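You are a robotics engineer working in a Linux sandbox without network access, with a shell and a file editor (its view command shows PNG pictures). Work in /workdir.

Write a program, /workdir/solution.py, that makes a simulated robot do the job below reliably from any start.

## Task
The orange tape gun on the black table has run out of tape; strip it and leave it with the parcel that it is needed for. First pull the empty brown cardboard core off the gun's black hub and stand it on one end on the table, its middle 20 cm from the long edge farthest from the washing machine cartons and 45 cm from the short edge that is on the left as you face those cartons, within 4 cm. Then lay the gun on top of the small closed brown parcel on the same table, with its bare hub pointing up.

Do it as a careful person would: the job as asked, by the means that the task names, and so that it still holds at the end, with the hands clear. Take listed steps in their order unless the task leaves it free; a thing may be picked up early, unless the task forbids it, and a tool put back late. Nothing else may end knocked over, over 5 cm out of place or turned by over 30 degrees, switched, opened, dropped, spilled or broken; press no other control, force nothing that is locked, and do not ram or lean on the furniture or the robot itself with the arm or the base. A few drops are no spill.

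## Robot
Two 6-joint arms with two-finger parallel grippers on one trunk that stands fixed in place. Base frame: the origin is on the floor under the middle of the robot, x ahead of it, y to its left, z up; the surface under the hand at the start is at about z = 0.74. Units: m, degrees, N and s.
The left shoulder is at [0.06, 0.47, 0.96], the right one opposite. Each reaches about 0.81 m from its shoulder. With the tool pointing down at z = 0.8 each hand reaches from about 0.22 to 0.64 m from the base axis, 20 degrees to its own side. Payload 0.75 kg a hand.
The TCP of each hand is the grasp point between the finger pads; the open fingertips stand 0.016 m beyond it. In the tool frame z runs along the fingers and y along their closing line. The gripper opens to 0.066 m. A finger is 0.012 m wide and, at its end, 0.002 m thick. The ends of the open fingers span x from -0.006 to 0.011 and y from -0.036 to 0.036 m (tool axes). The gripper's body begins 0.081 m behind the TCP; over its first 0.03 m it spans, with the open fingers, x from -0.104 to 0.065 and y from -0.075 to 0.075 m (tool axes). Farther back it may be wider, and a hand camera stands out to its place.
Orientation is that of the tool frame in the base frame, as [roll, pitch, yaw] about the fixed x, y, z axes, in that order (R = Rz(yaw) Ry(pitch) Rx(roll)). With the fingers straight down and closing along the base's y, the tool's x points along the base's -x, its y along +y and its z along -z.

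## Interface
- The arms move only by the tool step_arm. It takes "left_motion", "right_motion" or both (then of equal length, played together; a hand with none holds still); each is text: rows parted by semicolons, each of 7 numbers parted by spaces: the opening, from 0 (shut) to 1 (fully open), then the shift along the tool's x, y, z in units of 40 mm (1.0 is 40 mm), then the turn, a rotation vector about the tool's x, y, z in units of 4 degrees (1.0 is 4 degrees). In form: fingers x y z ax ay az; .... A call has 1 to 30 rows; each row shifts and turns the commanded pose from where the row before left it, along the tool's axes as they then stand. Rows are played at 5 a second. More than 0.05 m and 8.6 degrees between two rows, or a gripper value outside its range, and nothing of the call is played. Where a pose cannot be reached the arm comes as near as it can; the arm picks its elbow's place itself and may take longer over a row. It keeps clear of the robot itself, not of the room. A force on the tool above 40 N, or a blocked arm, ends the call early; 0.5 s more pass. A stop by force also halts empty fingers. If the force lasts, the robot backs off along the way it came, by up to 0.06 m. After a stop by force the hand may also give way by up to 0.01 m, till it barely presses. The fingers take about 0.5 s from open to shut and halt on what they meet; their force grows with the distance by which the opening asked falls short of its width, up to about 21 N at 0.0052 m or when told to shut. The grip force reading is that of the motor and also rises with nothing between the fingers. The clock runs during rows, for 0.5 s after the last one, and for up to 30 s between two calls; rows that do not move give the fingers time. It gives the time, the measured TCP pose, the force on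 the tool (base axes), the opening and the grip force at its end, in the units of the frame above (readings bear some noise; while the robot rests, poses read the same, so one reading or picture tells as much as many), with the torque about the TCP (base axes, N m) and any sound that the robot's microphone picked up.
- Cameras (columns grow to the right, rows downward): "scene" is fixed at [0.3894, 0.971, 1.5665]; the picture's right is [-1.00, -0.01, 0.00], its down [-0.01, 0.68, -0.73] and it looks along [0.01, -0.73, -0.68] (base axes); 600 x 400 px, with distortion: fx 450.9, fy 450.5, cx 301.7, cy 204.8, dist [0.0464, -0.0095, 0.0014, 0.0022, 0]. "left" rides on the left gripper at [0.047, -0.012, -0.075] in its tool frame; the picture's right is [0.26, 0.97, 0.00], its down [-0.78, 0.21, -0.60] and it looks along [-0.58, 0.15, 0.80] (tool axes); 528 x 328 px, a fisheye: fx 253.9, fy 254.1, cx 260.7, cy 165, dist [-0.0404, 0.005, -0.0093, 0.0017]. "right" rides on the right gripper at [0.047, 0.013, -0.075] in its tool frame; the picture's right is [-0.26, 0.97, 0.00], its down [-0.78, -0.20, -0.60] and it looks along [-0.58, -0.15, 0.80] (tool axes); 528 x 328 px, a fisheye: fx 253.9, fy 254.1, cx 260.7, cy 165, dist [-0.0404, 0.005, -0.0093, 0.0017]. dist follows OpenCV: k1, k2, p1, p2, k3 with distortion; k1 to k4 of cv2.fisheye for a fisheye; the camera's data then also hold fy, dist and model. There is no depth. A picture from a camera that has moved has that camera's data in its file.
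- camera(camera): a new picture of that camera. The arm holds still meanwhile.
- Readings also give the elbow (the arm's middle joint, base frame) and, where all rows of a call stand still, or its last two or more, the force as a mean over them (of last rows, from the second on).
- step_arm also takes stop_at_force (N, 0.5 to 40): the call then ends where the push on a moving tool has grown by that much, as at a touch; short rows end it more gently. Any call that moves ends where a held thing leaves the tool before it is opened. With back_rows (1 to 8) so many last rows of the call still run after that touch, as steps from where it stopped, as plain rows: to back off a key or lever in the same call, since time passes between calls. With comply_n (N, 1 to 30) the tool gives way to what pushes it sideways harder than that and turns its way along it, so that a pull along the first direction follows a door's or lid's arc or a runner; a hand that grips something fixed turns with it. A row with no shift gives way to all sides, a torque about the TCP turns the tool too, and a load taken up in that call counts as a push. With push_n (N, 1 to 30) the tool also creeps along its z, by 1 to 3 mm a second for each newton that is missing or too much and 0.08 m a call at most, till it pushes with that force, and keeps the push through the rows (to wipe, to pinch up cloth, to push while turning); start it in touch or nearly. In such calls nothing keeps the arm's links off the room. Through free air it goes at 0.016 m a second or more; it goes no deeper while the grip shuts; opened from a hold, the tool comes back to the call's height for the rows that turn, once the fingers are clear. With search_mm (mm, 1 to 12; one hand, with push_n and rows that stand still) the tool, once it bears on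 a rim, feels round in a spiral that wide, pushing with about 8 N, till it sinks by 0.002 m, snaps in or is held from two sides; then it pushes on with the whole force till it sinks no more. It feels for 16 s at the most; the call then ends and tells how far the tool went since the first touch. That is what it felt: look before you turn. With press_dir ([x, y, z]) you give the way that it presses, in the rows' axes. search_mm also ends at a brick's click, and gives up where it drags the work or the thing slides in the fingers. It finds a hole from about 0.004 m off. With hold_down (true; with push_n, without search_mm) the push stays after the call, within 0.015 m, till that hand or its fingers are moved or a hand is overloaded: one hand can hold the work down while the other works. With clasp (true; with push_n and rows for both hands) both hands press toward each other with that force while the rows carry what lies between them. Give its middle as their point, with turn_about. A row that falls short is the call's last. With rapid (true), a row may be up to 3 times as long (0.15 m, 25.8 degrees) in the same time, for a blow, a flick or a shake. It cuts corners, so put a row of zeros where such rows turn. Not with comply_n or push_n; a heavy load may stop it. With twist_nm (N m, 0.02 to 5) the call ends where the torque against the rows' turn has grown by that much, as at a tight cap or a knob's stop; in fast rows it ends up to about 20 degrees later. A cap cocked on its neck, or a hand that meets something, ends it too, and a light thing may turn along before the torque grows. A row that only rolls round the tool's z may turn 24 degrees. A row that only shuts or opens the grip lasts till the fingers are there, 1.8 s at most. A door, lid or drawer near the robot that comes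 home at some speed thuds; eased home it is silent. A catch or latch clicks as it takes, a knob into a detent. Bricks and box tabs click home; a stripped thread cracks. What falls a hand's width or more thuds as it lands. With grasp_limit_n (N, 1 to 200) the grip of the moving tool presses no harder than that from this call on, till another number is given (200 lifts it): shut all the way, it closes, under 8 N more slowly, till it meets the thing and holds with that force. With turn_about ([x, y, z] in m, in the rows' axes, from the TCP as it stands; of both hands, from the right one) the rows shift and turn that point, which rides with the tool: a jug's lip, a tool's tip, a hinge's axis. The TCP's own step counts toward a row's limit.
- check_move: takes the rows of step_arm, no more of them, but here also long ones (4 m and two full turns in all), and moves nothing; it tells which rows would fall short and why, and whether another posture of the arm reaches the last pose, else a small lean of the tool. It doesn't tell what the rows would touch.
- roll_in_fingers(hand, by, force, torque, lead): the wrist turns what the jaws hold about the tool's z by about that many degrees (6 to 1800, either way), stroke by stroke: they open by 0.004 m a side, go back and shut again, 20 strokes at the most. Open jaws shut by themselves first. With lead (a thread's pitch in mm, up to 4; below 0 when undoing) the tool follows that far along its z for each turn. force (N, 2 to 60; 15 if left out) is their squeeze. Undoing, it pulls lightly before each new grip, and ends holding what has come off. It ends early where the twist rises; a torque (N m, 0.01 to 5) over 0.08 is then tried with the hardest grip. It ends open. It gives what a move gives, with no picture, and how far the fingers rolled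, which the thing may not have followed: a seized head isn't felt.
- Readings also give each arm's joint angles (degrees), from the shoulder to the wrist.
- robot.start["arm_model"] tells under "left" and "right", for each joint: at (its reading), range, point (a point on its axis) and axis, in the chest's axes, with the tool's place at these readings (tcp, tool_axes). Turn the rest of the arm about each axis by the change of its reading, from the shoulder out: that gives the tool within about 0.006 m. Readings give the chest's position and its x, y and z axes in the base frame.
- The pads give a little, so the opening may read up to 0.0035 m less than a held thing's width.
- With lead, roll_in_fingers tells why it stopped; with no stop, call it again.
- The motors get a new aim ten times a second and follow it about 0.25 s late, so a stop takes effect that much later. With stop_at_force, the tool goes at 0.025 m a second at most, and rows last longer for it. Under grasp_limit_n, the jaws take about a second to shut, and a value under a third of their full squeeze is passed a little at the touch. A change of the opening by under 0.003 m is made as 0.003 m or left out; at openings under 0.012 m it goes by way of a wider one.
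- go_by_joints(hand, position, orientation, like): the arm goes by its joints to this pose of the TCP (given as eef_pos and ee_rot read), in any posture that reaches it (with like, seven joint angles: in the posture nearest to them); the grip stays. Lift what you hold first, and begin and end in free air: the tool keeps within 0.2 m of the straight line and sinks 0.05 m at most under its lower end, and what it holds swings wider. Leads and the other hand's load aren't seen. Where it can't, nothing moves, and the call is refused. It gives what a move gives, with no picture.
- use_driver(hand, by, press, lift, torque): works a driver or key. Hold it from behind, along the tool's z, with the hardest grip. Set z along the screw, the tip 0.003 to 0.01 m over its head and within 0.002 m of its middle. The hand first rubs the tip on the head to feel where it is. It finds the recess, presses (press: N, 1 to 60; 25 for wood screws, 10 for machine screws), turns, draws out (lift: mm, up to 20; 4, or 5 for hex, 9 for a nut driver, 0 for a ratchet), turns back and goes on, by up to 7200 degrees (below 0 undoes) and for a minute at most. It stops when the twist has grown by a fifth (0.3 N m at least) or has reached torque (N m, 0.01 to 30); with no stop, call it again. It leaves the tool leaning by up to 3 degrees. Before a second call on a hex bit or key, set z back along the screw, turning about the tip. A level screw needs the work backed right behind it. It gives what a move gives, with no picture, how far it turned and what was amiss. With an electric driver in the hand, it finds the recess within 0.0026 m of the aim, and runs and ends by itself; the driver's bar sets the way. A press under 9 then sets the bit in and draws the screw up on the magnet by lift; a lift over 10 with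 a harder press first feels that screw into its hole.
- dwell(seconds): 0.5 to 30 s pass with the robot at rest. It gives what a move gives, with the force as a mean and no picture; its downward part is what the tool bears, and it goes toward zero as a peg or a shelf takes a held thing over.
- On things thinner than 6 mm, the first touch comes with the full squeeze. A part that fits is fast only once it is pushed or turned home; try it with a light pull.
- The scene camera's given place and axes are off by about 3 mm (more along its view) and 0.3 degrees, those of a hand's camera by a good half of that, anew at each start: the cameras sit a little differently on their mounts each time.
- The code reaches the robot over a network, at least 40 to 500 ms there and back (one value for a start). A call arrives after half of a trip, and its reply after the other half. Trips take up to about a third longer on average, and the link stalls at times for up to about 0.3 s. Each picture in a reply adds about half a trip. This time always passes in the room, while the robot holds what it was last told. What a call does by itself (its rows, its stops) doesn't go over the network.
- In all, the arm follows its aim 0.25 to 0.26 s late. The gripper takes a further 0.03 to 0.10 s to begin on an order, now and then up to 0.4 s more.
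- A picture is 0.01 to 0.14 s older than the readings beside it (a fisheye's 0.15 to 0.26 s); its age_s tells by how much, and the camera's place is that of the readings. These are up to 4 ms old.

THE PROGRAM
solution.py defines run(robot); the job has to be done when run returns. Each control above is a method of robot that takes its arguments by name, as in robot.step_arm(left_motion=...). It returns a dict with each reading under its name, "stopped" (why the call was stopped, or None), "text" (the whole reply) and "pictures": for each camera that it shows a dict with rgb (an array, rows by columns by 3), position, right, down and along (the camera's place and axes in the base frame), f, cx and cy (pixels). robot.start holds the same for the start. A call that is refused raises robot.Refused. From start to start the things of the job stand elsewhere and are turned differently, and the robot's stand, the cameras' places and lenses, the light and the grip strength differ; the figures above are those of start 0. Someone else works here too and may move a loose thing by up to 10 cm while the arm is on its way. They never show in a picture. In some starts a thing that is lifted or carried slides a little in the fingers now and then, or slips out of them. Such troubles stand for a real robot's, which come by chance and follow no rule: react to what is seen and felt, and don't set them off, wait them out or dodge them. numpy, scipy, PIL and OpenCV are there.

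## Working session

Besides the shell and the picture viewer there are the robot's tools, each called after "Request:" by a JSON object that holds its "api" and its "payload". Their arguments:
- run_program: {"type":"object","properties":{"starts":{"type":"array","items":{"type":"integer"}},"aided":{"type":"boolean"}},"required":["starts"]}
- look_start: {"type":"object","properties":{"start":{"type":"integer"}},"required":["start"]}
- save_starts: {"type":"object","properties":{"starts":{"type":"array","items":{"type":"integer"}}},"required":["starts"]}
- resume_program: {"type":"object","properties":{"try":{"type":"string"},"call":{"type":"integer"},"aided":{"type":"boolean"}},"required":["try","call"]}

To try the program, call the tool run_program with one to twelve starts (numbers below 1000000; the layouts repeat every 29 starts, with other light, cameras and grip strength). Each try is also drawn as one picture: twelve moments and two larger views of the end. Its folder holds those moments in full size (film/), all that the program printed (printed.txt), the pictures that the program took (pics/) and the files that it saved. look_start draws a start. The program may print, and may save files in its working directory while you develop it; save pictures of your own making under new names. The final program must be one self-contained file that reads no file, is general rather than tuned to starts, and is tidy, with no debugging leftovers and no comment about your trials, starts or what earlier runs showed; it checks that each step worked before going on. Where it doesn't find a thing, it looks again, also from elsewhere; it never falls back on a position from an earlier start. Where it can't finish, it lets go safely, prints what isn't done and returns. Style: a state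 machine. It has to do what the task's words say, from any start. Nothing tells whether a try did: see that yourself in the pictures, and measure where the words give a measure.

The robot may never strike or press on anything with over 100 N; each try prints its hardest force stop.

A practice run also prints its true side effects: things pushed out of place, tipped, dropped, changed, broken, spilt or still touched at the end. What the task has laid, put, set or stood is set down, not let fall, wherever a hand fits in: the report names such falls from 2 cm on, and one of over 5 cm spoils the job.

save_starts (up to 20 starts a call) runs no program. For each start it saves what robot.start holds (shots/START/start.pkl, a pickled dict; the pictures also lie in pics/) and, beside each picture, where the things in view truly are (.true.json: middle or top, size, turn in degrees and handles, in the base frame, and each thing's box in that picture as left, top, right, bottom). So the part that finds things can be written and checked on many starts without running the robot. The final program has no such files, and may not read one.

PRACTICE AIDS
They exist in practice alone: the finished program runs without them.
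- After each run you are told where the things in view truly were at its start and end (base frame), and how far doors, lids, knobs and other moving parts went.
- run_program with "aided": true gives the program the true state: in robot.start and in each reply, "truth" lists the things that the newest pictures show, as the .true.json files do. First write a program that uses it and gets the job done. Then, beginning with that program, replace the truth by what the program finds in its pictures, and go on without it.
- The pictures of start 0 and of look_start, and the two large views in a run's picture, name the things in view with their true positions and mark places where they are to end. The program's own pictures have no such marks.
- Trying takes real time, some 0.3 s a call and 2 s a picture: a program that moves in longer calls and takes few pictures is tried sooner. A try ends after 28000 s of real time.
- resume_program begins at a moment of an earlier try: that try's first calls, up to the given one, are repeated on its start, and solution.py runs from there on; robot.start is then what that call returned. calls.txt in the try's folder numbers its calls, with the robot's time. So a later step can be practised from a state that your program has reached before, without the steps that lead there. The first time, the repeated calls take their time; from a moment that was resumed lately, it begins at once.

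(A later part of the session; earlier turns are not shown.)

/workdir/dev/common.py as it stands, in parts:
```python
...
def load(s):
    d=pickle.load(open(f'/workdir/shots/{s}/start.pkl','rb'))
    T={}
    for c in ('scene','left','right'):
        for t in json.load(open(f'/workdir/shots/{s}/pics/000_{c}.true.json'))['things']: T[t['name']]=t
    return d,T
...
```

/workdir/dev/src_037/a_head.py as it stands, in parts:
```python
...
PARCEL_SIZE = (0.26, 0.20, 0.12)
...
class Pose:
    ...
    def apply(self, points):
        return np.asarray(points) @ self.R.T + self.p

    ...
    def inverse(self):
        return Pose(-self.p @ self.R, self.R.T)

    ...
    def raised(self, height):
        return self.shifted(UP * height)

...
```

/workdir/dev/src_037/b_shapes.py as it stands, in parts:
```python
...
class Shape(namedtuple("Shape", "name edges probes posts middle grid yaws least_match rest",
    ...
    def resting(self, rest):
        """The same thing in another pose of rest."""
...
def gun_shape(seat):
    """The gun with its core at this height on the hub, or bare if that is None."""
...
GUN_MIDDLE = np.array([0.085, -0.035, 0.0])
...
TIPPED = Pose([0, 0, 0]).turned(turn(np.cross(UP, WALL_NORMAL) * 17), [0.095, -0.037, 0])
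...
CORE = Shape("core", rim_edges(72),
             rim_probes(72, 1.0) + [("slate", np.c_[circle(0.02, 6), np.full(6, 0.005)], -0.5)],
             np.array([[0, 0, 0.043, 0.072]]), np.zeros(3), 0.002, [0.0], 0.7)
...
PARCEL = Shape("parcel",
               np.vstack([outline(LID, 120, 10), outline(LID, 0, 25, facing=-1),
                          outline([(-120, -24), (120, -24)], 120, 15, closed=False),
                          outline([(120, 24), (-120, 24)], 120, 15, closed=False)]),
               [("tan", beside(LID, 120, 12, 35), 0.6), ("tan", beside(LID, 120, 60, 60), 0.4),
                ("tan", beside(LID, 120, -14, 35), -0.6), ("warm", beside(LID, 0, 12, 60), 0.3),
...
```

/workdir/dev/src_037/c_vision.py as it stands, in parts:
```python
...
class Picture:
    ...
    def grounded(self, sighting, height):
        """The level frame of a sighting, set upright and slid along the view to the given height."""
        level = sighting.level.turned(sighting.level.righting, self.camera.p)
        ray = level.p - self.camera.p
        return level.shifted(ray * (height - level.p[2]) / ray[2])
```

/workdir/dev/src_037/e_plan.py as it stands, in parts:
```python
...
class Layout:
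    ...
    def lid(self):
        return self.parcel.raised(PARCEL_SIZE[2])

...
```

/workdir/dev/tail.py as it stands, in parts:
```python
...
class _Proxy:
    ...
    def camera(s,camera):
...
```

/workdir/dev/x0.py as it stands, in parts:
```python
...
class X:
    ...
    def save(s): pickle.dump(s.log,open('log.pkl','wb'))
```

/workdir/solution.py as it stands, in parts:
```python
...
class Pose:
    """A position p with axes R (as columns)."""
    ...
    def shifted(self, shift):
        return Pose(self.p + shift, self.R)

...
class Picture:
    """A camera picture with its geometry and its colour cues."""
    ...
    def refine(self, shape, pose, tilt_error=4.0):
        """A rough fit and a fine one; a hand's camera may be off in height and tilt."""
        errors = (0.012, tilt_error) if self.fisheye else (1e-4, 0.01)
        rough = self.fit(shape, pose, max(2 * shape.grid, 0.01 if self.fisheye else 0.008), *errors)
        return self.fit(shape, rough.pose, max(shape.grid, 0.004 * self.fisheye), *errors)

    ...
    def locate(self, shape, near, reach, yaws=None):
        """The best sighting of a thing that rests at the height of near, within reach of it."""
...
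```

View /workdir/dev/v_core.png

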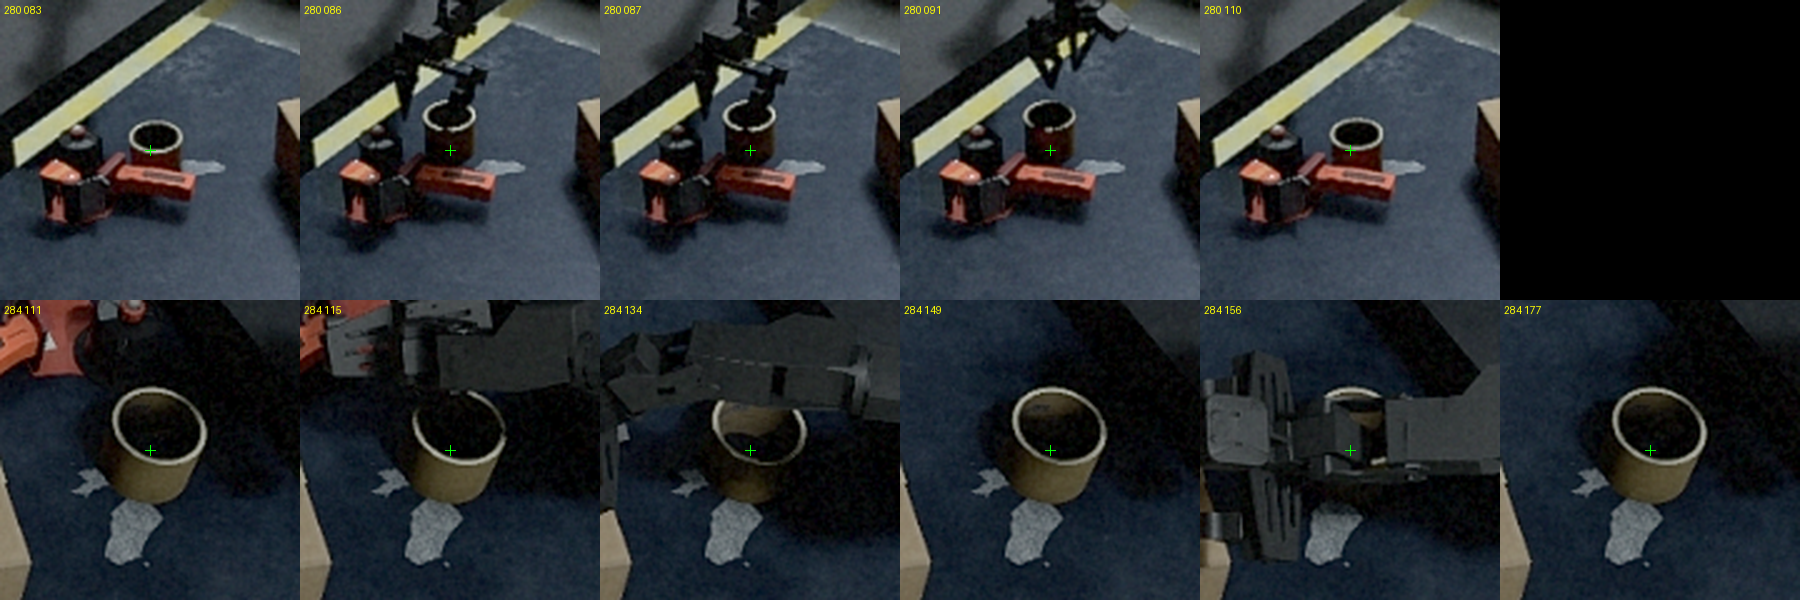

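```bash
cd /workdir && cat src/c_vision.py
```

```text
# ---------------------------------------------------------------- finding things in pictures

BLUR = 1.3  # in pixels: the edges of a thin line show at least this far from its middle
SHAKES = np.vstack([[0, 0, 0], np.c_[circle(0.009, 6), np.zeros(6)], np.outer([-0.008, 0.008], UP)])


class Sighting(namedtuple("Sighting", "shape pose match seen colour", defaults=[0.0])):
    """A thing's pose in a picture, and how well it fits.

    match is the share of its edges in view that lie on edges of the picture, seen that of all;
    colour is its score in the rough search.
    """

    @property
    def merit(self):
        return self.match + self.seen + self.colour

    @property
    def level(self):
        """The frame that is level where the thing rests as its shape does."""
        return self.pose * self.shape.rest.inverse()

    @property
    def righted(self):
        """The pose with its tilt taken out, about the middle of the edges that gave it."""
        return self.pose.turned(self.level.righting, self.pose.apply(self.shape.edges[:, POINT].mean(axis=0)))

    @property
    def good(self):
        shape = self.shape
        return self.match > shape.least_match and self.seen > shape.least_seen and self.level.tilt <= shape.most_tilt


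def best_of(sightings):
    return max(sightings, key=lambda sighting: (sighting.good, sighting.merit))


class Picture:
    """A camera picture with its geometry and its colour cues."""

    def __init__(self, data):
        self.data = data
        axes = np.column_stack([data["right"], data["down"], data["along"]])
        self.camera = Pose(data["position"], Rotation.from_matrix(axes).as_matrix())
        self.fisheye = data.get("model") == "fisheye"
        rgb = np.asarray(data["rgb"], np.float32)
        self.light = cv2.GaussianBlur(np.sqrt(rgb @ np.float32([0.7, 0.3, 0]) / 255), (0, 0), 0.7)
        self.tint = cv2.GaussianBlur(np.sqrt(rgb / 255) @ np.float32([1, 0, -1]), (0, 0), 0.9)
        self.usable = np.zeros(self.light.shape, np.float32)
        self.usable[3:-3, 3:-3] = 1
        red, green, blue = np.moveaxis(cv2.GaussianBlur(rgb, (0, 0), 0.7) + 8, 2, 0)
        redness, yellowness = np.log(red / green), np.log(green / blue)
        warm = ramp(redness + yellowness, 0.05, 0.2)
        reddish = ramp(redness - 0.6 * yellowness, 0.04, 0.16)
        width = 15 if self.fisheye else 5
        ridge = cv2.morphologyEx(self.light, cv2.MORPH_TOPHAT, np.ones((width, width), np.uint8))
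        self.cues = {
            "warm": warm,
            "red": reddish,
            "card": warm * (1 - reddish),
            "orange": reddish * ramp(red, 60, 120),
            "tan": np.maximum(warm, 0.5) * (1 - reddish) * ramp(red, 60, 110),
            "olive": warm * ramp(redness, 0.12, 0.04) * ramp(green, 40, 70),
            "ridge": ramp(ridge, 0.02, 0.14) * (1 - reddish),
            "slate": ramp(-yellowness, -0.05, 0.22)}

    def project(self, points):
        x, y, z = np.moveaxis((points - self.camera.p) @ self.camera.R, -1, 0)
        k = self.data["dist"]
        if self.fisheye:
            r = np.hypot(x, y) + 1e-12
            theta = np.minimum(np.arctan2(r, z), 1.5)
            t = theta ** 2
            scale = theta * (1 + t * (k[0] + t * (k[1] + t * (k[2] + t * k[3])))) / r
            u, v = x * scale, y * scale
        else:
            a, b = (np.clip(c / np.maximum(z, 1e-3), -1.3, 1.3) for c in (x, y))
            t = a * a + b * b
            scale = 1 + t * (k[0] + t * (k[1] + t * k[4]))
            u = a * scale + 2 * k[2] * a * b + k[3] * (t + 2 * a * a)
            v = b * scale + 2 * k[3] * a * b + k[2] * (t + 2 * b * b)
        return np.stack([self.data["f"] * u + self.data["cx"],
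                         self.data["fy"] * v + self.data["cy"]], axis=-1)

    @staticmethod
    def sample(image, pixels):
        grid = np.atleast_2d(pixels[..., 0]), np.atleast_2d(pixels[..., 1])
        values = cv2.remap(image, *(g.astype(np.float32) for g in grid), cv2.INTER_LINEAR,
                           borderMode=cv2.BORDER_REPLICATE)
        return values.reshape(pixels.shape[:-1])

    def mask_fingers(self, tool, opening):
        """Marks as unusable what the camera's own fingers and its lens rim cover."""
        shares = np.linspace(0, 1, 12)[:, None]
        mask = np.zeros(self.usable.shape, np.uint8)
        for side in (1, -1):
            hull = tool.apply((FINGER + [0, opening / 2, 0]) * [1, side, 1])
            for a, b in itertools.combinations(hull, 2):
                line = self.project(a + shares * (b - a)).astype(np.int32)
                cv2.polylines(mask, [line], False, 1, 3)
        contours, _ = cv2.findContours(mask, cv2.RETR_EXTERNAL, cv2.CHAIN_APPROX_NONE)
        cv2.drawContours(mask, contours, -1, 1, -1)
        rows, columns = np.indices(mask.shape)
        mask[np.hypot(columns - self.data["cx"], rows - self.data["cy"]) > self.data["f"]] = 1
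        self.usable[mask > 0] = 0

    def finger_contrast(self, tool, opening):
        """For each of MOUNT_ERRORS, how well the fingertips' outline then fits the picture."""
        shares = np.linspace(0.1, 0.9, 8)[:, None]
        contrast = 0
        for side in (1, -1):
            corners = tool.apply((FINGER_OUTLINE + [0, opening / 2, 0]) * [1, side, 1])
            for a, b in zip(corners, corners[1:]):
                along = unit(self.project(b) - self.project(a))
                outward = 1.2 * side * np.array([-along[1], along[0]])
                pixels = self.project(a + shares * (b - a) + (MOUNT_ERRORS @ tool.R.T)[:, None])
                step = self.sample(self.light, pixels + outward) - self.sample(self.light, pixels - outward)
                contrast += np.tanh(step / 0.12).mean(axis=1) / 6
        return contrast

    def mask_balls(self, balls):
        """Marks as unusable what the given balls (x, y, z, radius) cover."""
        for ball in balls:
            middle = self.project(ball[:3])
            radius = np.linalg.norm(self.project(ball[:3] + self.camera.R[:, 0] * ball[3]) - middle)
            cv2.circle(self.usable, tuple(int(c) for c in middle), int(radius), 0, -1)

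    def mask_thing(self, shape, pose):
        """Marks as unusable what the posts of a thing cover."""
        self.mask_balls(pose.carry([(x, y, z, radius) for x, y, radius, top in shape.posts
                                    for z in np.linspace(radius, top, 5)]))

    def mask_hull(self, corners):
        """Marks as unusable what a body with the given corners covers."""
        points = np.vstack([np.linspace(a, b, 8) for a, b in itertools.combinations(corners, 2)])
        cv2.fillConvexPoly(self.usable, cv2.convexHull(self.project(points).astype(np.int32)), 0)

    def search(self, shape, near, reach, yaws, keep):
        """The best level poses of a shape by colour, with its middle within reach of near."""
        step = shape.grid
        probes = [(cue, points - shape.middle, weight) for cue, points, weight in shape.probes]
        pad = int(max(np.hypot(*points[:, :2].T).max() for _, points, _ in probes) / step) + 2
        nx, ny = (np.broadcast_to(reach, 2) / step).astype(int)
        xs, ys = (near[i] + step * np.arange(-n - pad, n + pad + 1) for i, n in enumerate((nx, ny)))
        maps = []
        for cue, points, weight in probes:
            plane = np.stack(np.meshgrid(xs, ys, [near[2] + points[0, 2]], indexing="ij"), -1)
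            image = self.cues[cue] if shape is TABLE else self.cues[cue] * self.usable
            values = self.sample(np.float32(image), self.project(plane[:, :, 0]))
            maps.append(cv2.GaussianBlur(values, (0, 0), 0.7) * np.float32(weight / len(points)))
        scores = np.zeros((len(yaws), 2 * nx + 1, 2 * ny + 1), np.float32)
        for score, yaw in zip(scores, yaws):
            spin = turn([0, 0, yaw])[:2, :2]
            for values, (_, points, _) in zip(maps, probes):
                for i, j in np.rint(points[:, :2] @ spin.T / step).astype(int) + pad:
                    score += values[i:i + 2 * nx + 1, j:j + 2 * ny + 1]
        found = []
        for _ in range(keep):
            k, i, j = np.unravel_index(scores.argmax(), scores.shape)
            middle = Pose.level(xs[i + pad], ys[j + pad], near[2], yaws[k])
            found.append((middle * Pose(-shape.middle) * shape.rest, scores[k, i, j]))
            scores[max(k - 1, 0):k + 2, max(i - 2, 0):i + 3, max(j - 2, 0):j + 3] = -9
        return found

    def tan_spots(self, middles, keep):
        """Of the given points, those around which the picture looks most like a ball of card."""
        rays = unit(middles - self.camera.p)
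        across = unit(np.cross(rays, self.camera.R[:, 1]))
        planes = np.stack([across, np.cross(rays, across)], axis=1)
        card = np.float32(np.where(self.usable, self.cues["card"], 0.4))
        inner, outer = (self.sample(card, self.project(middles[:, None] + circle(radius, 16) @ planes)).mean(axis=1)
                        for radius in (0.034, 0.064))
        scores, spots = inner - outer, []
        for _ in range(keep):
            best = scores.argmax()
            spots.append(middles[best])
            scores[np.linalg.norm(middles - middles[best], axis=1) < 0.025] = -1
        return spots

    def find_edges(self, points, normals, tangents, reach, either_way):
        """For each sample: the picture's normal, the offset along it to an edge, and a weight."""
        pixels = self.project(points)
        along = unit(self.project(points + 1e-4 * tangents) - pixels + 1e-12)
        across = np.c_[-along[:, 1], along[:, 0]]
        across *= np.sign(np.sum((self.project(points + 1e-4 * normals) - pixels) * across, 1))[:, None]
        offsets = np.arange(-np.ceil(reach) - 1, np.ceil(reach) + 1.1, 0.5)
        lines = pixels[:, None] + offsets[:, None] * across[:, None]
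        profiles = (sum(self.sample(image, lines + k * along[:, None]) for k in (-1, 0, 1)) / 3
                    for image in (self.light, self.tint))
        slope, tint_slope = (profile[:, 2:] - profile[:, :-2] for profile in profiles)
        slope = np.where(either_way[:, None], np.abs(slope), np.maximum(slope, tint_slope))
        before, peak, after, offsets = slope[:, :-2], slope[:, 1:-1], slope[:, 2:], offsets[2:-2]
        merit = np.minimum(peak, 0.08) * np.exp(-(offsets / reach) ** 2)
        merit *= (peak >= before) & (peak >= after) & (self.sample(self.usable, lines[:, 2:-2]) > 0.9)
        best = np.arange(len(points)), merit.argmax(axis=1)
        bend = np.minimum(before[best] - 2 * peak[best] + after[best], -1e-6)
        offset = offsets[best[1]] + np.clip(0.25 * (before[best] - after[best]) / bend, -0.25, 0.25)
        return across, offset, ramp(peak[best], 0.01, 0.04) * (merit[best] > 0)

    def fit(self, shape, pose, reach, height_error, tilt_error):
        """Moves a pose till the shape's edges, sought within reach, lie on those of the picture."""
        first = pose
        pivot = shape.middle + UP * shape.edges[:, 2].mean()
        prior = 1 / np.array([0.03, 0.03, height_error, *np.radians([tilt_error, tilt_error, 20])]) ** 2
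        widest = reach * self.data["f"] / np.linalg.norm(pose.apply(pivot) - self.camera.p)
        for pixels in np.geomspace(max(widest, 2.0), 1.5, 9):
            edges = shape.edges_from(pose.inverse().apply(self.camera.p))
            if len(edges):
                edges = edges[self.sample(self.usable, self.project(pose.apply(edges[:, POINT]))) > 0.99]
            if len(edges) < 12:
                return Sighting(shape, pose, 0.0, 0.0)
            points = pose.apply(edges[:, POINT])
            normals, tangents = edges[:, NORMAL] @ pose.R.T, edges[:, TANGENT] @ pose.R.T
            across, offset, weight = self.find_edges(points, normals, tangents, pixels, edges[:, EITHER] > 0)
            pull = np.stack([np.sum((self.project(points + 1e-4 * axis) - self.project(points)) * across, 1)
                             for axis in np.eye(3)], axis=1) / 1e-4
            offset += np.maximum(BLUR - np.sum(pull * normals, axis=1) * edges[:, WIDTH] / 2, 0)
            middle = pose.apply(pivot)
            jacobian = np.c_[pull, np.cross(points - middle, pull)]
            so_far = np.r_[middle - first.apply(pivot), np.radians(turn_vector(pose.R @ first.R.T))]
            change = np.zeros(6)
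            for _ in range(3):
                trust = 0.25 * weight / (1 + ((offset - jacobian @ change) / (0.35 * pixels)) ** 2)
                normal = jacobian.T @ (jacobian * trust[:, None]) + np.diag(prior)
                change = np.linalg.solve(normal, jacobian.T @ (trust * offset) - prior * so_far)
            pose = pose.turned(turn(np.degrees(change[3:])), middle).shifted(change[:3])
        hits = np.sum(weight * ramp(np.abs(offset - jacobian @ change), 1.5, 0.7))
        return Sighting(shape, pose, hits / len(edges), hits / len(shape.edges))

    def refine(self, shape, pose, tilt_error=4.0):
        """A rough fit and a fine one; a hand's camera may be off in height and tilt."""
        errors = (0.012, tilt_error) if self.fisheye else (1e-4, 0.01)
        rough = self.fit(shape, pose, max(2 * shape.grid, 0.01 if self.fisheye else 0.008), *errors)
        return self.fit(shape, rough.pose, max(shape.grid, 0.004 * self.fisheye), *errors)

    def track(self, shape, pose, tilt_error):
        """The best sighting of a thing from a pose that is nearly right, and from around it."""
        return best_of(self.refine(shape, pose.shifted(shake), tilt_error) for shake in SHAKES)

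    def locate(self, shape, near, reach, yaws=None):
        """The best sighting of a thing that rests at the height of near, within reach of it."""
        candidates = self.search(shape, near, reach, shape.yaws if yaws is None else yaws, keep=6)
        best = best_of(self.refine(shape, pose)._replace(colour=score) for pose, score in candidates)
        if self.fisheye and best.match < 0.8:
            pose, score = candidates[0]
            best = best_of([best, self.track(shape, pose, 4.0)._replace(colour=score)])
        return best

    def locate_tube(self, table, gun, near, reach):
        """The best sighting of the core in any pose, on the table or the gun, within reach of near."""
        spots = np.vstack([table.apply(TABLE_SPOTS), gun.apply(GUN_SPOTS)])
        spots = spots[np.hypot(*(spots - near)[:, :2].T) < reach]
        fallen = [Pose(middle, axes) * Pose(-CORE_MIDDLE) for middle in self.tan_spots(spots, 2) for axes in TUBE_AXES]
        upright = [pose for pose, _ in self.search(CORE, [*near[:2], table.p[2]], reach, CORE.yaws, keep=3)]
        upright += [gun.raised(seat) for seat in np.arange(CORE_SEAT, KNOB_TOP, 0.012)]
        rough = [self.fit(TUBE, pose, 0.014, 0.03, 25) for pose in fallen + upright]
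        rough.sort(key=lambda sighting: -sighting.merit)
        return best_of([self.fit(TUBE, sighting.pose, 0.006, 0.03, 25) for sighting in rough[:10]]
                       + [self.refine(CORE, pose) for pose in upright])

    def relocate(self, shape, pose, reach):
        """The sighting of a thing where it was, unless it fits clearly better within reach of there."""
        same, found = self.refine(shape, pose), self.locate(shape, pose.p, reach)
        return found if found.match > same.match + 0.15 else same

    def grounded(self, sighting, height):
        """The level frame of a sighting, set upright and slid along the view to the given height."""
        level = sighting.level.turned(sighting.level.righting, self.camera.p)
        ray = level.p - self.camera.p
        return level.shifted(ray * (height - level.p[2]) / ray[2])
```

```bash
cd /workdir && sed -n 40,122p src/e_plan.py; grep -n "def plan_view" -A16 src/e_plan.py
```

```text
def ball_gap(some, others):
    distances = np.linalg.norm(some[:, None, :3] - others[:, :3], axis=2)
    return (distances - some[:, 3:] - others[:, 3]).min()


def box_gap(balls, box, size):
    """The gap between balls and a box that stands on the given pose."""
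    beyond = np.abs((balls[:, :3] - box.p) @ box.R - UP * size[2] / 2) - np.divide(size, 2)
    outside = np.linalg.norm(np.maximum(beyond, 0), axis=1)
    inside = np.minimum(beyond[:, :2].max(axis=1), 0) * (beyond[:, 2] < 0)
    return (outside + inside - balls[:, 3]).min()


def post_gap(balls, posts, pose):
    """The gap between balls and the posts of a thing at the given pose."""
    points = (balls[:, :3] - pose.p) @ pose.R
    aside = np.hypot(points[:, :1] - posts[:, 0], points[:, 1:2] - posts[:, 1]) - posts[:, 2]
    above = points[:, 2:] - posts[:, 3]
    distances = np.where(above > 0, np.hypot(np.maximum(aside, 0), above), aside)
    return (distances - balls[:, 3:]).min()


class Layout:
    """Where the things are, and how the hands can best go about each step among them.

    Each choice comes with a risk, from near 0 when there is room to 1 or more when it is tight.
    """

    SHIFT_GRIPS = [wall_grip(lean, 1) for lean in (0, 15, 30, 45)]
    LIFT_GRIPS = [wall_grip(-lean, -1) for lean in (0, 15, 25, 35, 45, 52)]
    # On the hub, the core leaves room for only the ends of the fingers.
    PULL_GRIPS = [rim_grip(bearing, sign, 0, 0.009) for bearing in (45, 90, 135, 180) for sign in (1, -1)]
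    DRAW_GRIPS = [rim_grip(bearing, 1, lean, 0.008) for bearing in range(0, 360, 30) for lean in (0, -20, -35)]
    RIM_GRIPS = [rim_grip(0, sign, lean, 0.020) for sign in (1, -1) for lean in (0, -20, -35, -50, 35, 50)]
    PIN_GRIPS = [pin_grip(bearing, lean, facing) for bearing in (-90, -135) for lean in (20, 35)
                 for facing in (180, 225, 270)]

    def __init__(self, left, right):
        self.left, self.right = left, right
        self.table = self.parcel = self.roll = self.gun = None
        self.seat = CORE_SEAT  # the core's height on the hub, or None once it is off
        self.core = None  # the core's pose while it is off the hub and known
        self.core_stood = self.gun_laid = False
        self.crowding = np.array([[closeness(min(
            ball_gap(hand_balls(pin, 0), hand_balls(grip.raised(CORE_SEAT + rise), RIM_OPENING))
            for rise in (0, 0.04, 0.08, 0.12))) for grip in self.PULL_GRIPS] for pin in self.PIN_GRIPS])

    @property
    def goal(self):
        return self.table * Pose([GOAL_FROM_NEAR_EDGE - TABLE_SIZE[0] / 2,
                                  TABLE_SIZE[1] / 2 - GOAL_FROM_LEFT_EDGE, 0])

    @property
    def lid(self):
        return self.parcel.raised(PARCEL_SIZE[2])

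    def inset(self, point):
        """How far a point lies within the edges of the parcel's top, seen from above."""
        return (np.divide(PARCEL_SIZE[:2], 2) - np.abs(self.lid.inverse().apply(point)[:2])).min()

    @property
    def gun_on_parcel(self):
        return self.gun.p[2] > self.lid.p[2] - 0.04

    @property
    def core_stands(self):
        return bool(self.core) and self.core.tilt < 12 and self.core.p[2] < self.table.p[2] + 0.025

    def gap(self, balls, gun=None, core=None):
        """The gap from balls to the parcel, the roll, the robot's stand, and a gun or core if given."""
        front = max(0.18, self.table.p[0] - TABLE_SIZE[0] / 2)
        gaps = [box_gap(balls, self.parcel, PARCEL_SIZE),
                box_gap(balls, Pose([0, 0, TABLE_Z]), (2 * front, 1.3, 0.095))]
        gaps += [post_gap(balls, shape.posts, pose) for shape, pose in ((ROLL, self.roll), (BARE_GUN, gun)) if pose]
        if core:
            gaps.append(ball_gap(balls, core.carry(CORE_BALLS)))
        return min(gaps)

    def over_table(self, balls):
        return (balls[:, 2] - balls[:, 3]).min() - self.table.p[2]

132:    def plan_view(self, point):
133-        """The risk, the arm and the tool's pose for a look at a point from above."""
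134-        options = []
135-        for arm, lean in itertools.product((self.left, self.right), (0, 15, 30)):
136-            x, y, _ = point - arm.shoulder
137-            axes = turn(UP * angle_of(y, x)) @ turn([0, 180 - lean, 0])
138-            tool = Pose(point, axes) * Pose([0.04, 0, -0.21])
139-            options.append((arm.strain(tool) + lean / 100, arm, tool))
140-        return least(options)
141-
142-    def plan_pull(self, gun):
143-        """The risk, the right hand's pin on the gun and the left hand's grip on the core."""
144-        core = gun.raised(self.seat)
145-        grips = np.array([self.risk(self.left, core * grip, RIM_OPENING, PULL_HEIGHT - self.seat)
146-                          for grip in self.PULL_GRIPS])
147-        pins = np.array([self.risk(self.right, gun * pin, 0, HOVER) for pin in self.PIN_GRIPS])
148-        risks = pins[:, None] + grips + self.crowding
```

```bash
cd /workdir && cat > dev/x9.py <<'E'
import sys;sys.path.insert(0,'/workdir')
from solution import *
import json
from PIL import Image
np.set_printoptions(precision=1,suppress=True)
def pic(r,n):
    d=json.load(open(f'runs/{r}/pics/{n}.json'));d['rgb']=np.array(Image.open(f'runs/{r}/pics/{n}.png').convert('RGB'));return Picture(d)
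if __name__=='__main__':
  for n in('111','115','134','149','177'):
    for dz in(-.015,0,.015):
        p=pic('044_start284',n+'_scene');p.camera=p.camera.shifted([0,0,dz])
        pose=Pose([.302,.047,.74+dz])
        a=p.refine(CORE,pose);b=p.locate(CORE,pose.p,.12)
        print(n,dz,*[('%s m%.2f s%.2f %s'%(s.pose.p*1000,s.match,s.seen,s.good)) for s in(a,b)])
E
python3 dev/x9.py; grep -n "^CORE = \|^TUBE = \|^ROLL = " -A8 src/b_shapes.py | cut -c1-150; python3 - <<'E'
from PIL import Image
a=[Image.open(f'/workdir/runs/044_start284/pics/{n}.png').convert('RGB') for n in ('145_left','149_scene','151_left')]
s=Image.new('RGB',(528*2+600,400));x=0
for im in a: s.paste(im,(x,0));x+=im.width
s.save('/workdir/dev/v284.png')
E
```

```text
111 -0.015 [298.5  43.1 725. ] m1.00 s1.00 True [298.5  43.1 725. ] m1.00 s1.00 True
111 0 [298.5  43.1 740. ] m1.00 s1.00 True [298.5  43.1 740. ] m1.00 s1.00 True
111 0.015 [298.5  43.1 755. ] m1.00 s1.00 True [298.5  43.1 755. ] m1.00 s1.00 True
115 -0.015 [298.5  43.5 725. ] m0.83 s0.83 True [298.6  43.5 725. ] m0.83 s0.83 True
115 0 [298.5  43.5 740. ] m0.83 s0.83 True [298.6  43.5 740. ] m0.83 s0.83 True
115 0.015 [298.5  43.5 755. ] m0.83 s0.83 True [298.6  43.5 755. ] m0.83 s0.83 True
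134 -0.015 [299.   43.8 725. ] m0.77 s0.77 True [299.   43.9 725. ] m0.77 s0.77 True
134 0 [299.   43.8 740. ] m0.77 s0.77 True [299.   43.9 740. ] m0.77 s0.77 True
134 0.015 [299.   43.8 755. ] m0.77 s0.77 True [299.   43.9 755. ] m0.77 s0.77 True
149 -0.015 [298.5  43.2 725. ] m1.00 s1.00 True [298.5  43.2 725. ] m1.00 s1.00 True
149 0 [298.5  43.2 740. ] m1.00 s1.00 True [298.5  43.2 740. ] m1.00 s1.00 True
149 0.015 [298.5  43.2 755. ] m1.00 s1.00 True [298.5  43.2 755. ] m1.00 s1.00 True
177 -0.015 [298.5  43.1 725. ] m1.00 s1.00 True [298.5  43.1 725. ] m1.00 s1.00 True
177 0 [298.5  43.1 740. ] m1.00 s1.00 True [298.5  43.1 740. ] m1.00 s1.00 True
177 0.015 [298.5  43.1 755. ] m1.00 s1.00 True [298.5  43.1 755. ] m1.00 s1.00 True
163:CORE = Shape("core", rim_edges(72),
164-             rim_probes(72, 1.0) + [("slate", np.c_[circle(0.02, 6), np.full(6, 0.005)], -0.5)],
165-             np.array([[0, 0, 0.043, 0.072]]), np.zeros(3), 0.002, [0.0], 0.7)
166:TUBE = Tube(*CORE._replace(edges=np.vstack([rim_edges(0), rim_edges(72)]), grid=0.005, least_match=0.65))
167-CORE_MIDDLE = UP * CORE_HEIGHT / 2
168-OTHER_END = Pose(2 * CORE_MIDDLE, turn([0, 180, 0]))
169-# Where a fallen core's middle may be, on the table or on the gun, and the ways that its axis may point.
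170-TABLE_SPOTS = np.array(list(itertools.product(range(-380, 381, 10), range(-570, 571, 10), [42]))) * MM
171-GUN_SPOTS = np.array(list(itertools.product(range(-60, 131, 10), range(-130, 61, 10), (80, 110)))) * MM
172-TUBE_AXES = [turn(UP * yaw) @ turn([0, tilt, 0])
173-             for tilt, span, step in ((0, 1, 1), (30, 360, 60), (60, 360, 36), (90, 180, 30))
174-             for yaw in range(0, span, step)]
175:ROLL = Shape("roll", np.vstack([outline(circle(37.7), 72, 10, False), outline(circle(58), 72, 10)]),
176-             rim_probes(72, 0.5) + [("olive", np.c_[circle(0.051, 20), np.full(20, 0.072)], 0.7)],
177-             np.array([[0, 0, 0.060, 0.072]]), np.zeros(3), 0.003, [0.0], 0.7)
178-
179-LID = rectangle(*np.array(PARCEL_SIZE[:2]) / MM)
180-PARCEL_CORNERS = np.array([[x, y, z] for z in (0, 120) for x, y in LID]) * MM
181-PARCEL = Shape("parcel",
182-               np.vstack([outline(LID, 120, 10), outline(LID, 0, 25, facing=-1),
183-                          outline([(-120, -24), (120, -24)], 120, 15, closed=False),
```

View /workdir/dev/v284.png

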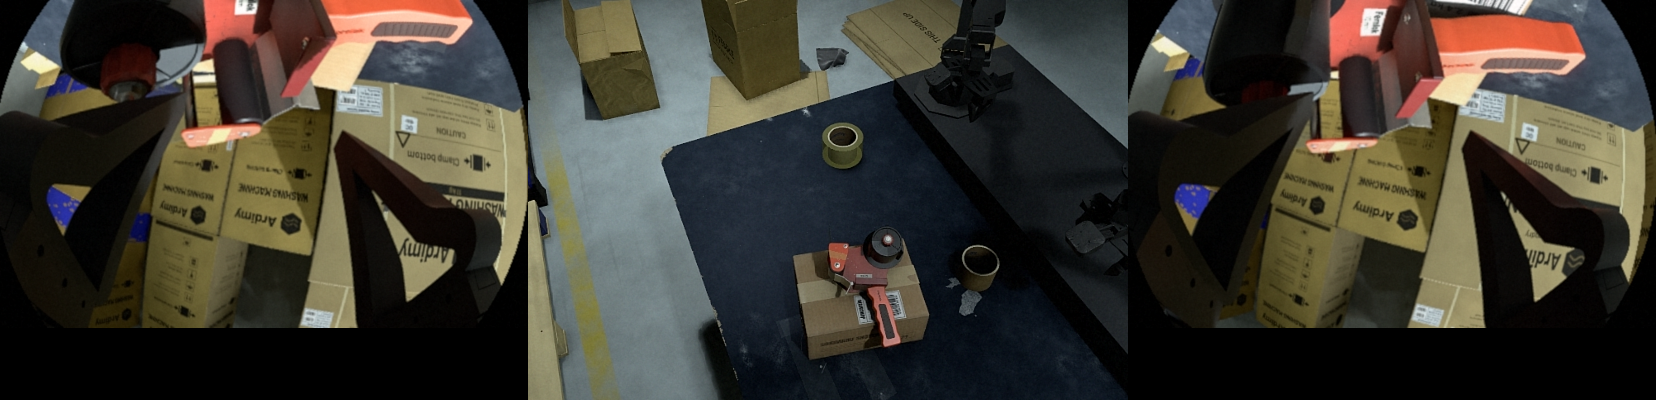

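```bash
cd /workdir && cat > dev/x10.py <<'E'
exec(open('dev/x9.py').read().split("if __name__")[0])
sh=gun_shape(None);shapes=(sh,sh.resting(TIPPED))
for n in('149','177'):
    p=pic('044_start284',n+'_scene')
    par=p.grounded(p.locate(PARCEL,[.604,.011,.74],.1),.74);lid=par.raised(.12)
    for s in shapes:
        g=p.locate(s,lid.p,.14);gp=p.grounded(g,.86) if g.good else g.pose
        m=gp.apply(GUN_MIDDLE)
        print(n,'tilt',round(s.rest.tilt),'m%.2f s%.2f'%(g.match,g.seen),g.good,'mid',m*1000,'yaw %.0f'%gp.yaw,'inset %.0f'%(1000*(np.divide(PARCEL_SIZE[:2],2)-np.abs(lid.inverse().apply(m)[:2])).min()))
a=[Image.open(f'runs/044_start284/pics/{n}_scene.png').convert('RGB').crop((240,200,440,380)).resize((600,540),Image.LANCZOS) for n in('149','177')]
s=Image.new('RGB',(1200,540));s.paste(a[0],(0,0));s.paste(a[1],(600,0));s.save('dev/v284b.png')
E
python3 dev/x10.py
```

```text
149 tilt 0 m0.69 s0.57 True mid [606.3  43.8 860. ] yaw 58 inset 63
149 tilt 17 m0.85 s0.74 True mid [595.7  22.9 860. ] yaw 59 inset 86
177 tilt 0 m0.93 s0.76 True mid [609.8  32.9 860. ] yaw 61 inset 73
177 tilt 17 m0.72 s0.62 True mid [600.6  12.5 860. ] yaw 62 inset 95
```

View /workdir/dev/v284b.png

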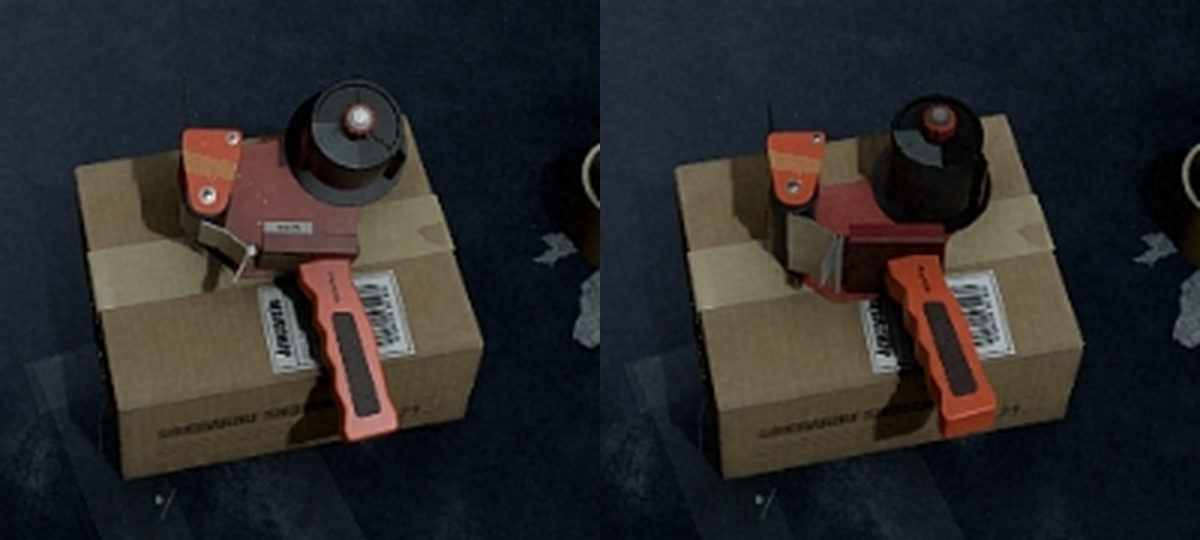

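```bash
cd /workdir && cmp solution.py runs/044_start287/solution.py && echo same as tested && head -24 solution.py && grep -nE "open\(|pickle|truth|import " solution.py && python3 -m pyflakes solution.py 2>&1 | head -3; python3 - <<'E'
from PIL import Image, ImageDraw
import glob
sheet=Image.new('RGB',(1600,801))
for i,r in enumerate(sorted(glob.glob('runs/044_start*'))):
    im=Image.open(sorted(glob.glob(r+'/pics/*_scene.png'))[-1]).convert('RGB').resize((400,267))
    ImageDraw.Draw(im).text((4,4),r[-3:],fill=(255,255,0));sheet.paste(im,((i%4)*400,(i//4)*267))
sheet.save('dev/ends_044.png')
E
```

```text
same as tested
"""Strip the empty core off a tape gun, stand it on the table and lay the gun on the parcel.

Lengths are in metres and angles in degrees; the drawings of the things are in millimetres.
"""
import contextlib
import itertools
import math
from collections import namedtuple

import cv2
import numpy as np
from scipy.spatial.transform import Rotation

MM = 0.001
UP = np.array([0.0, 0.0, 1.0])
TABLE_Z = 0.74
TABLE_SIZE = (0.81, 1.20)
PARCEL_SIZE = (0.26, 0.20, 0.12)
CORE_INSIDE, CORE_RADIUS, CORE_OUTSIDE = 0.0377, 0.040, 0.0423
CORE_HEIGHT, CORE_SEAT = 0.072, 0.007
GOAL_FROM_NEAR_EDGE, GOAL_FROM_LEFT_EDGE = 0.20, 0.45


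# ---------------------------------------------------------------- geometry
5:import contextlib
6:import itertools
7:import math
8:from collections import namedtuple
10:import cv2
11:import numpy as np
12:from scipy.spatial.transform import Rotation
python3.13: No module named pyflakes
```

View /workdir/dev/ends_044.png

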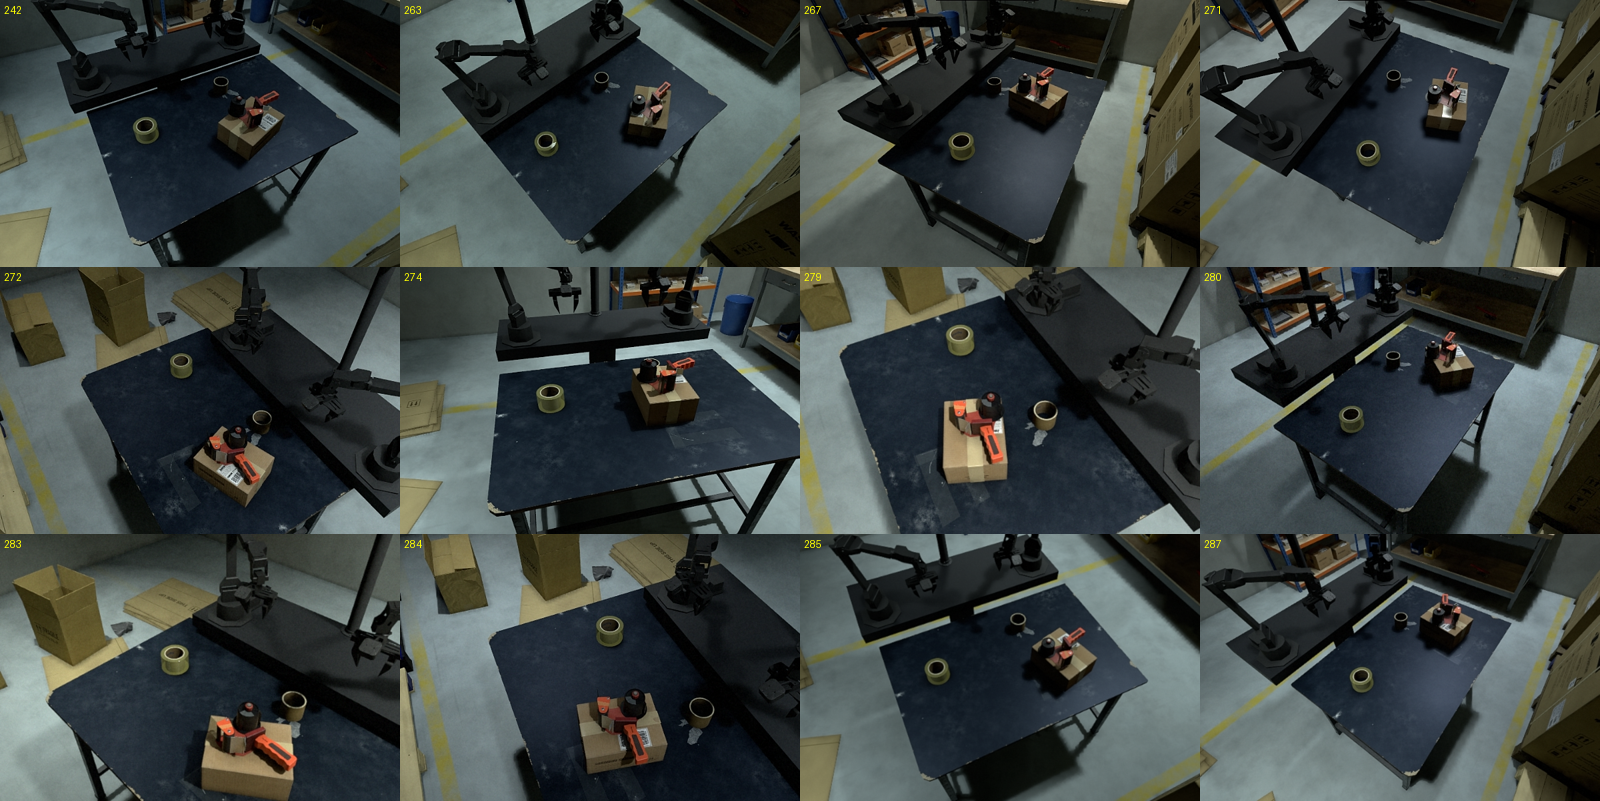

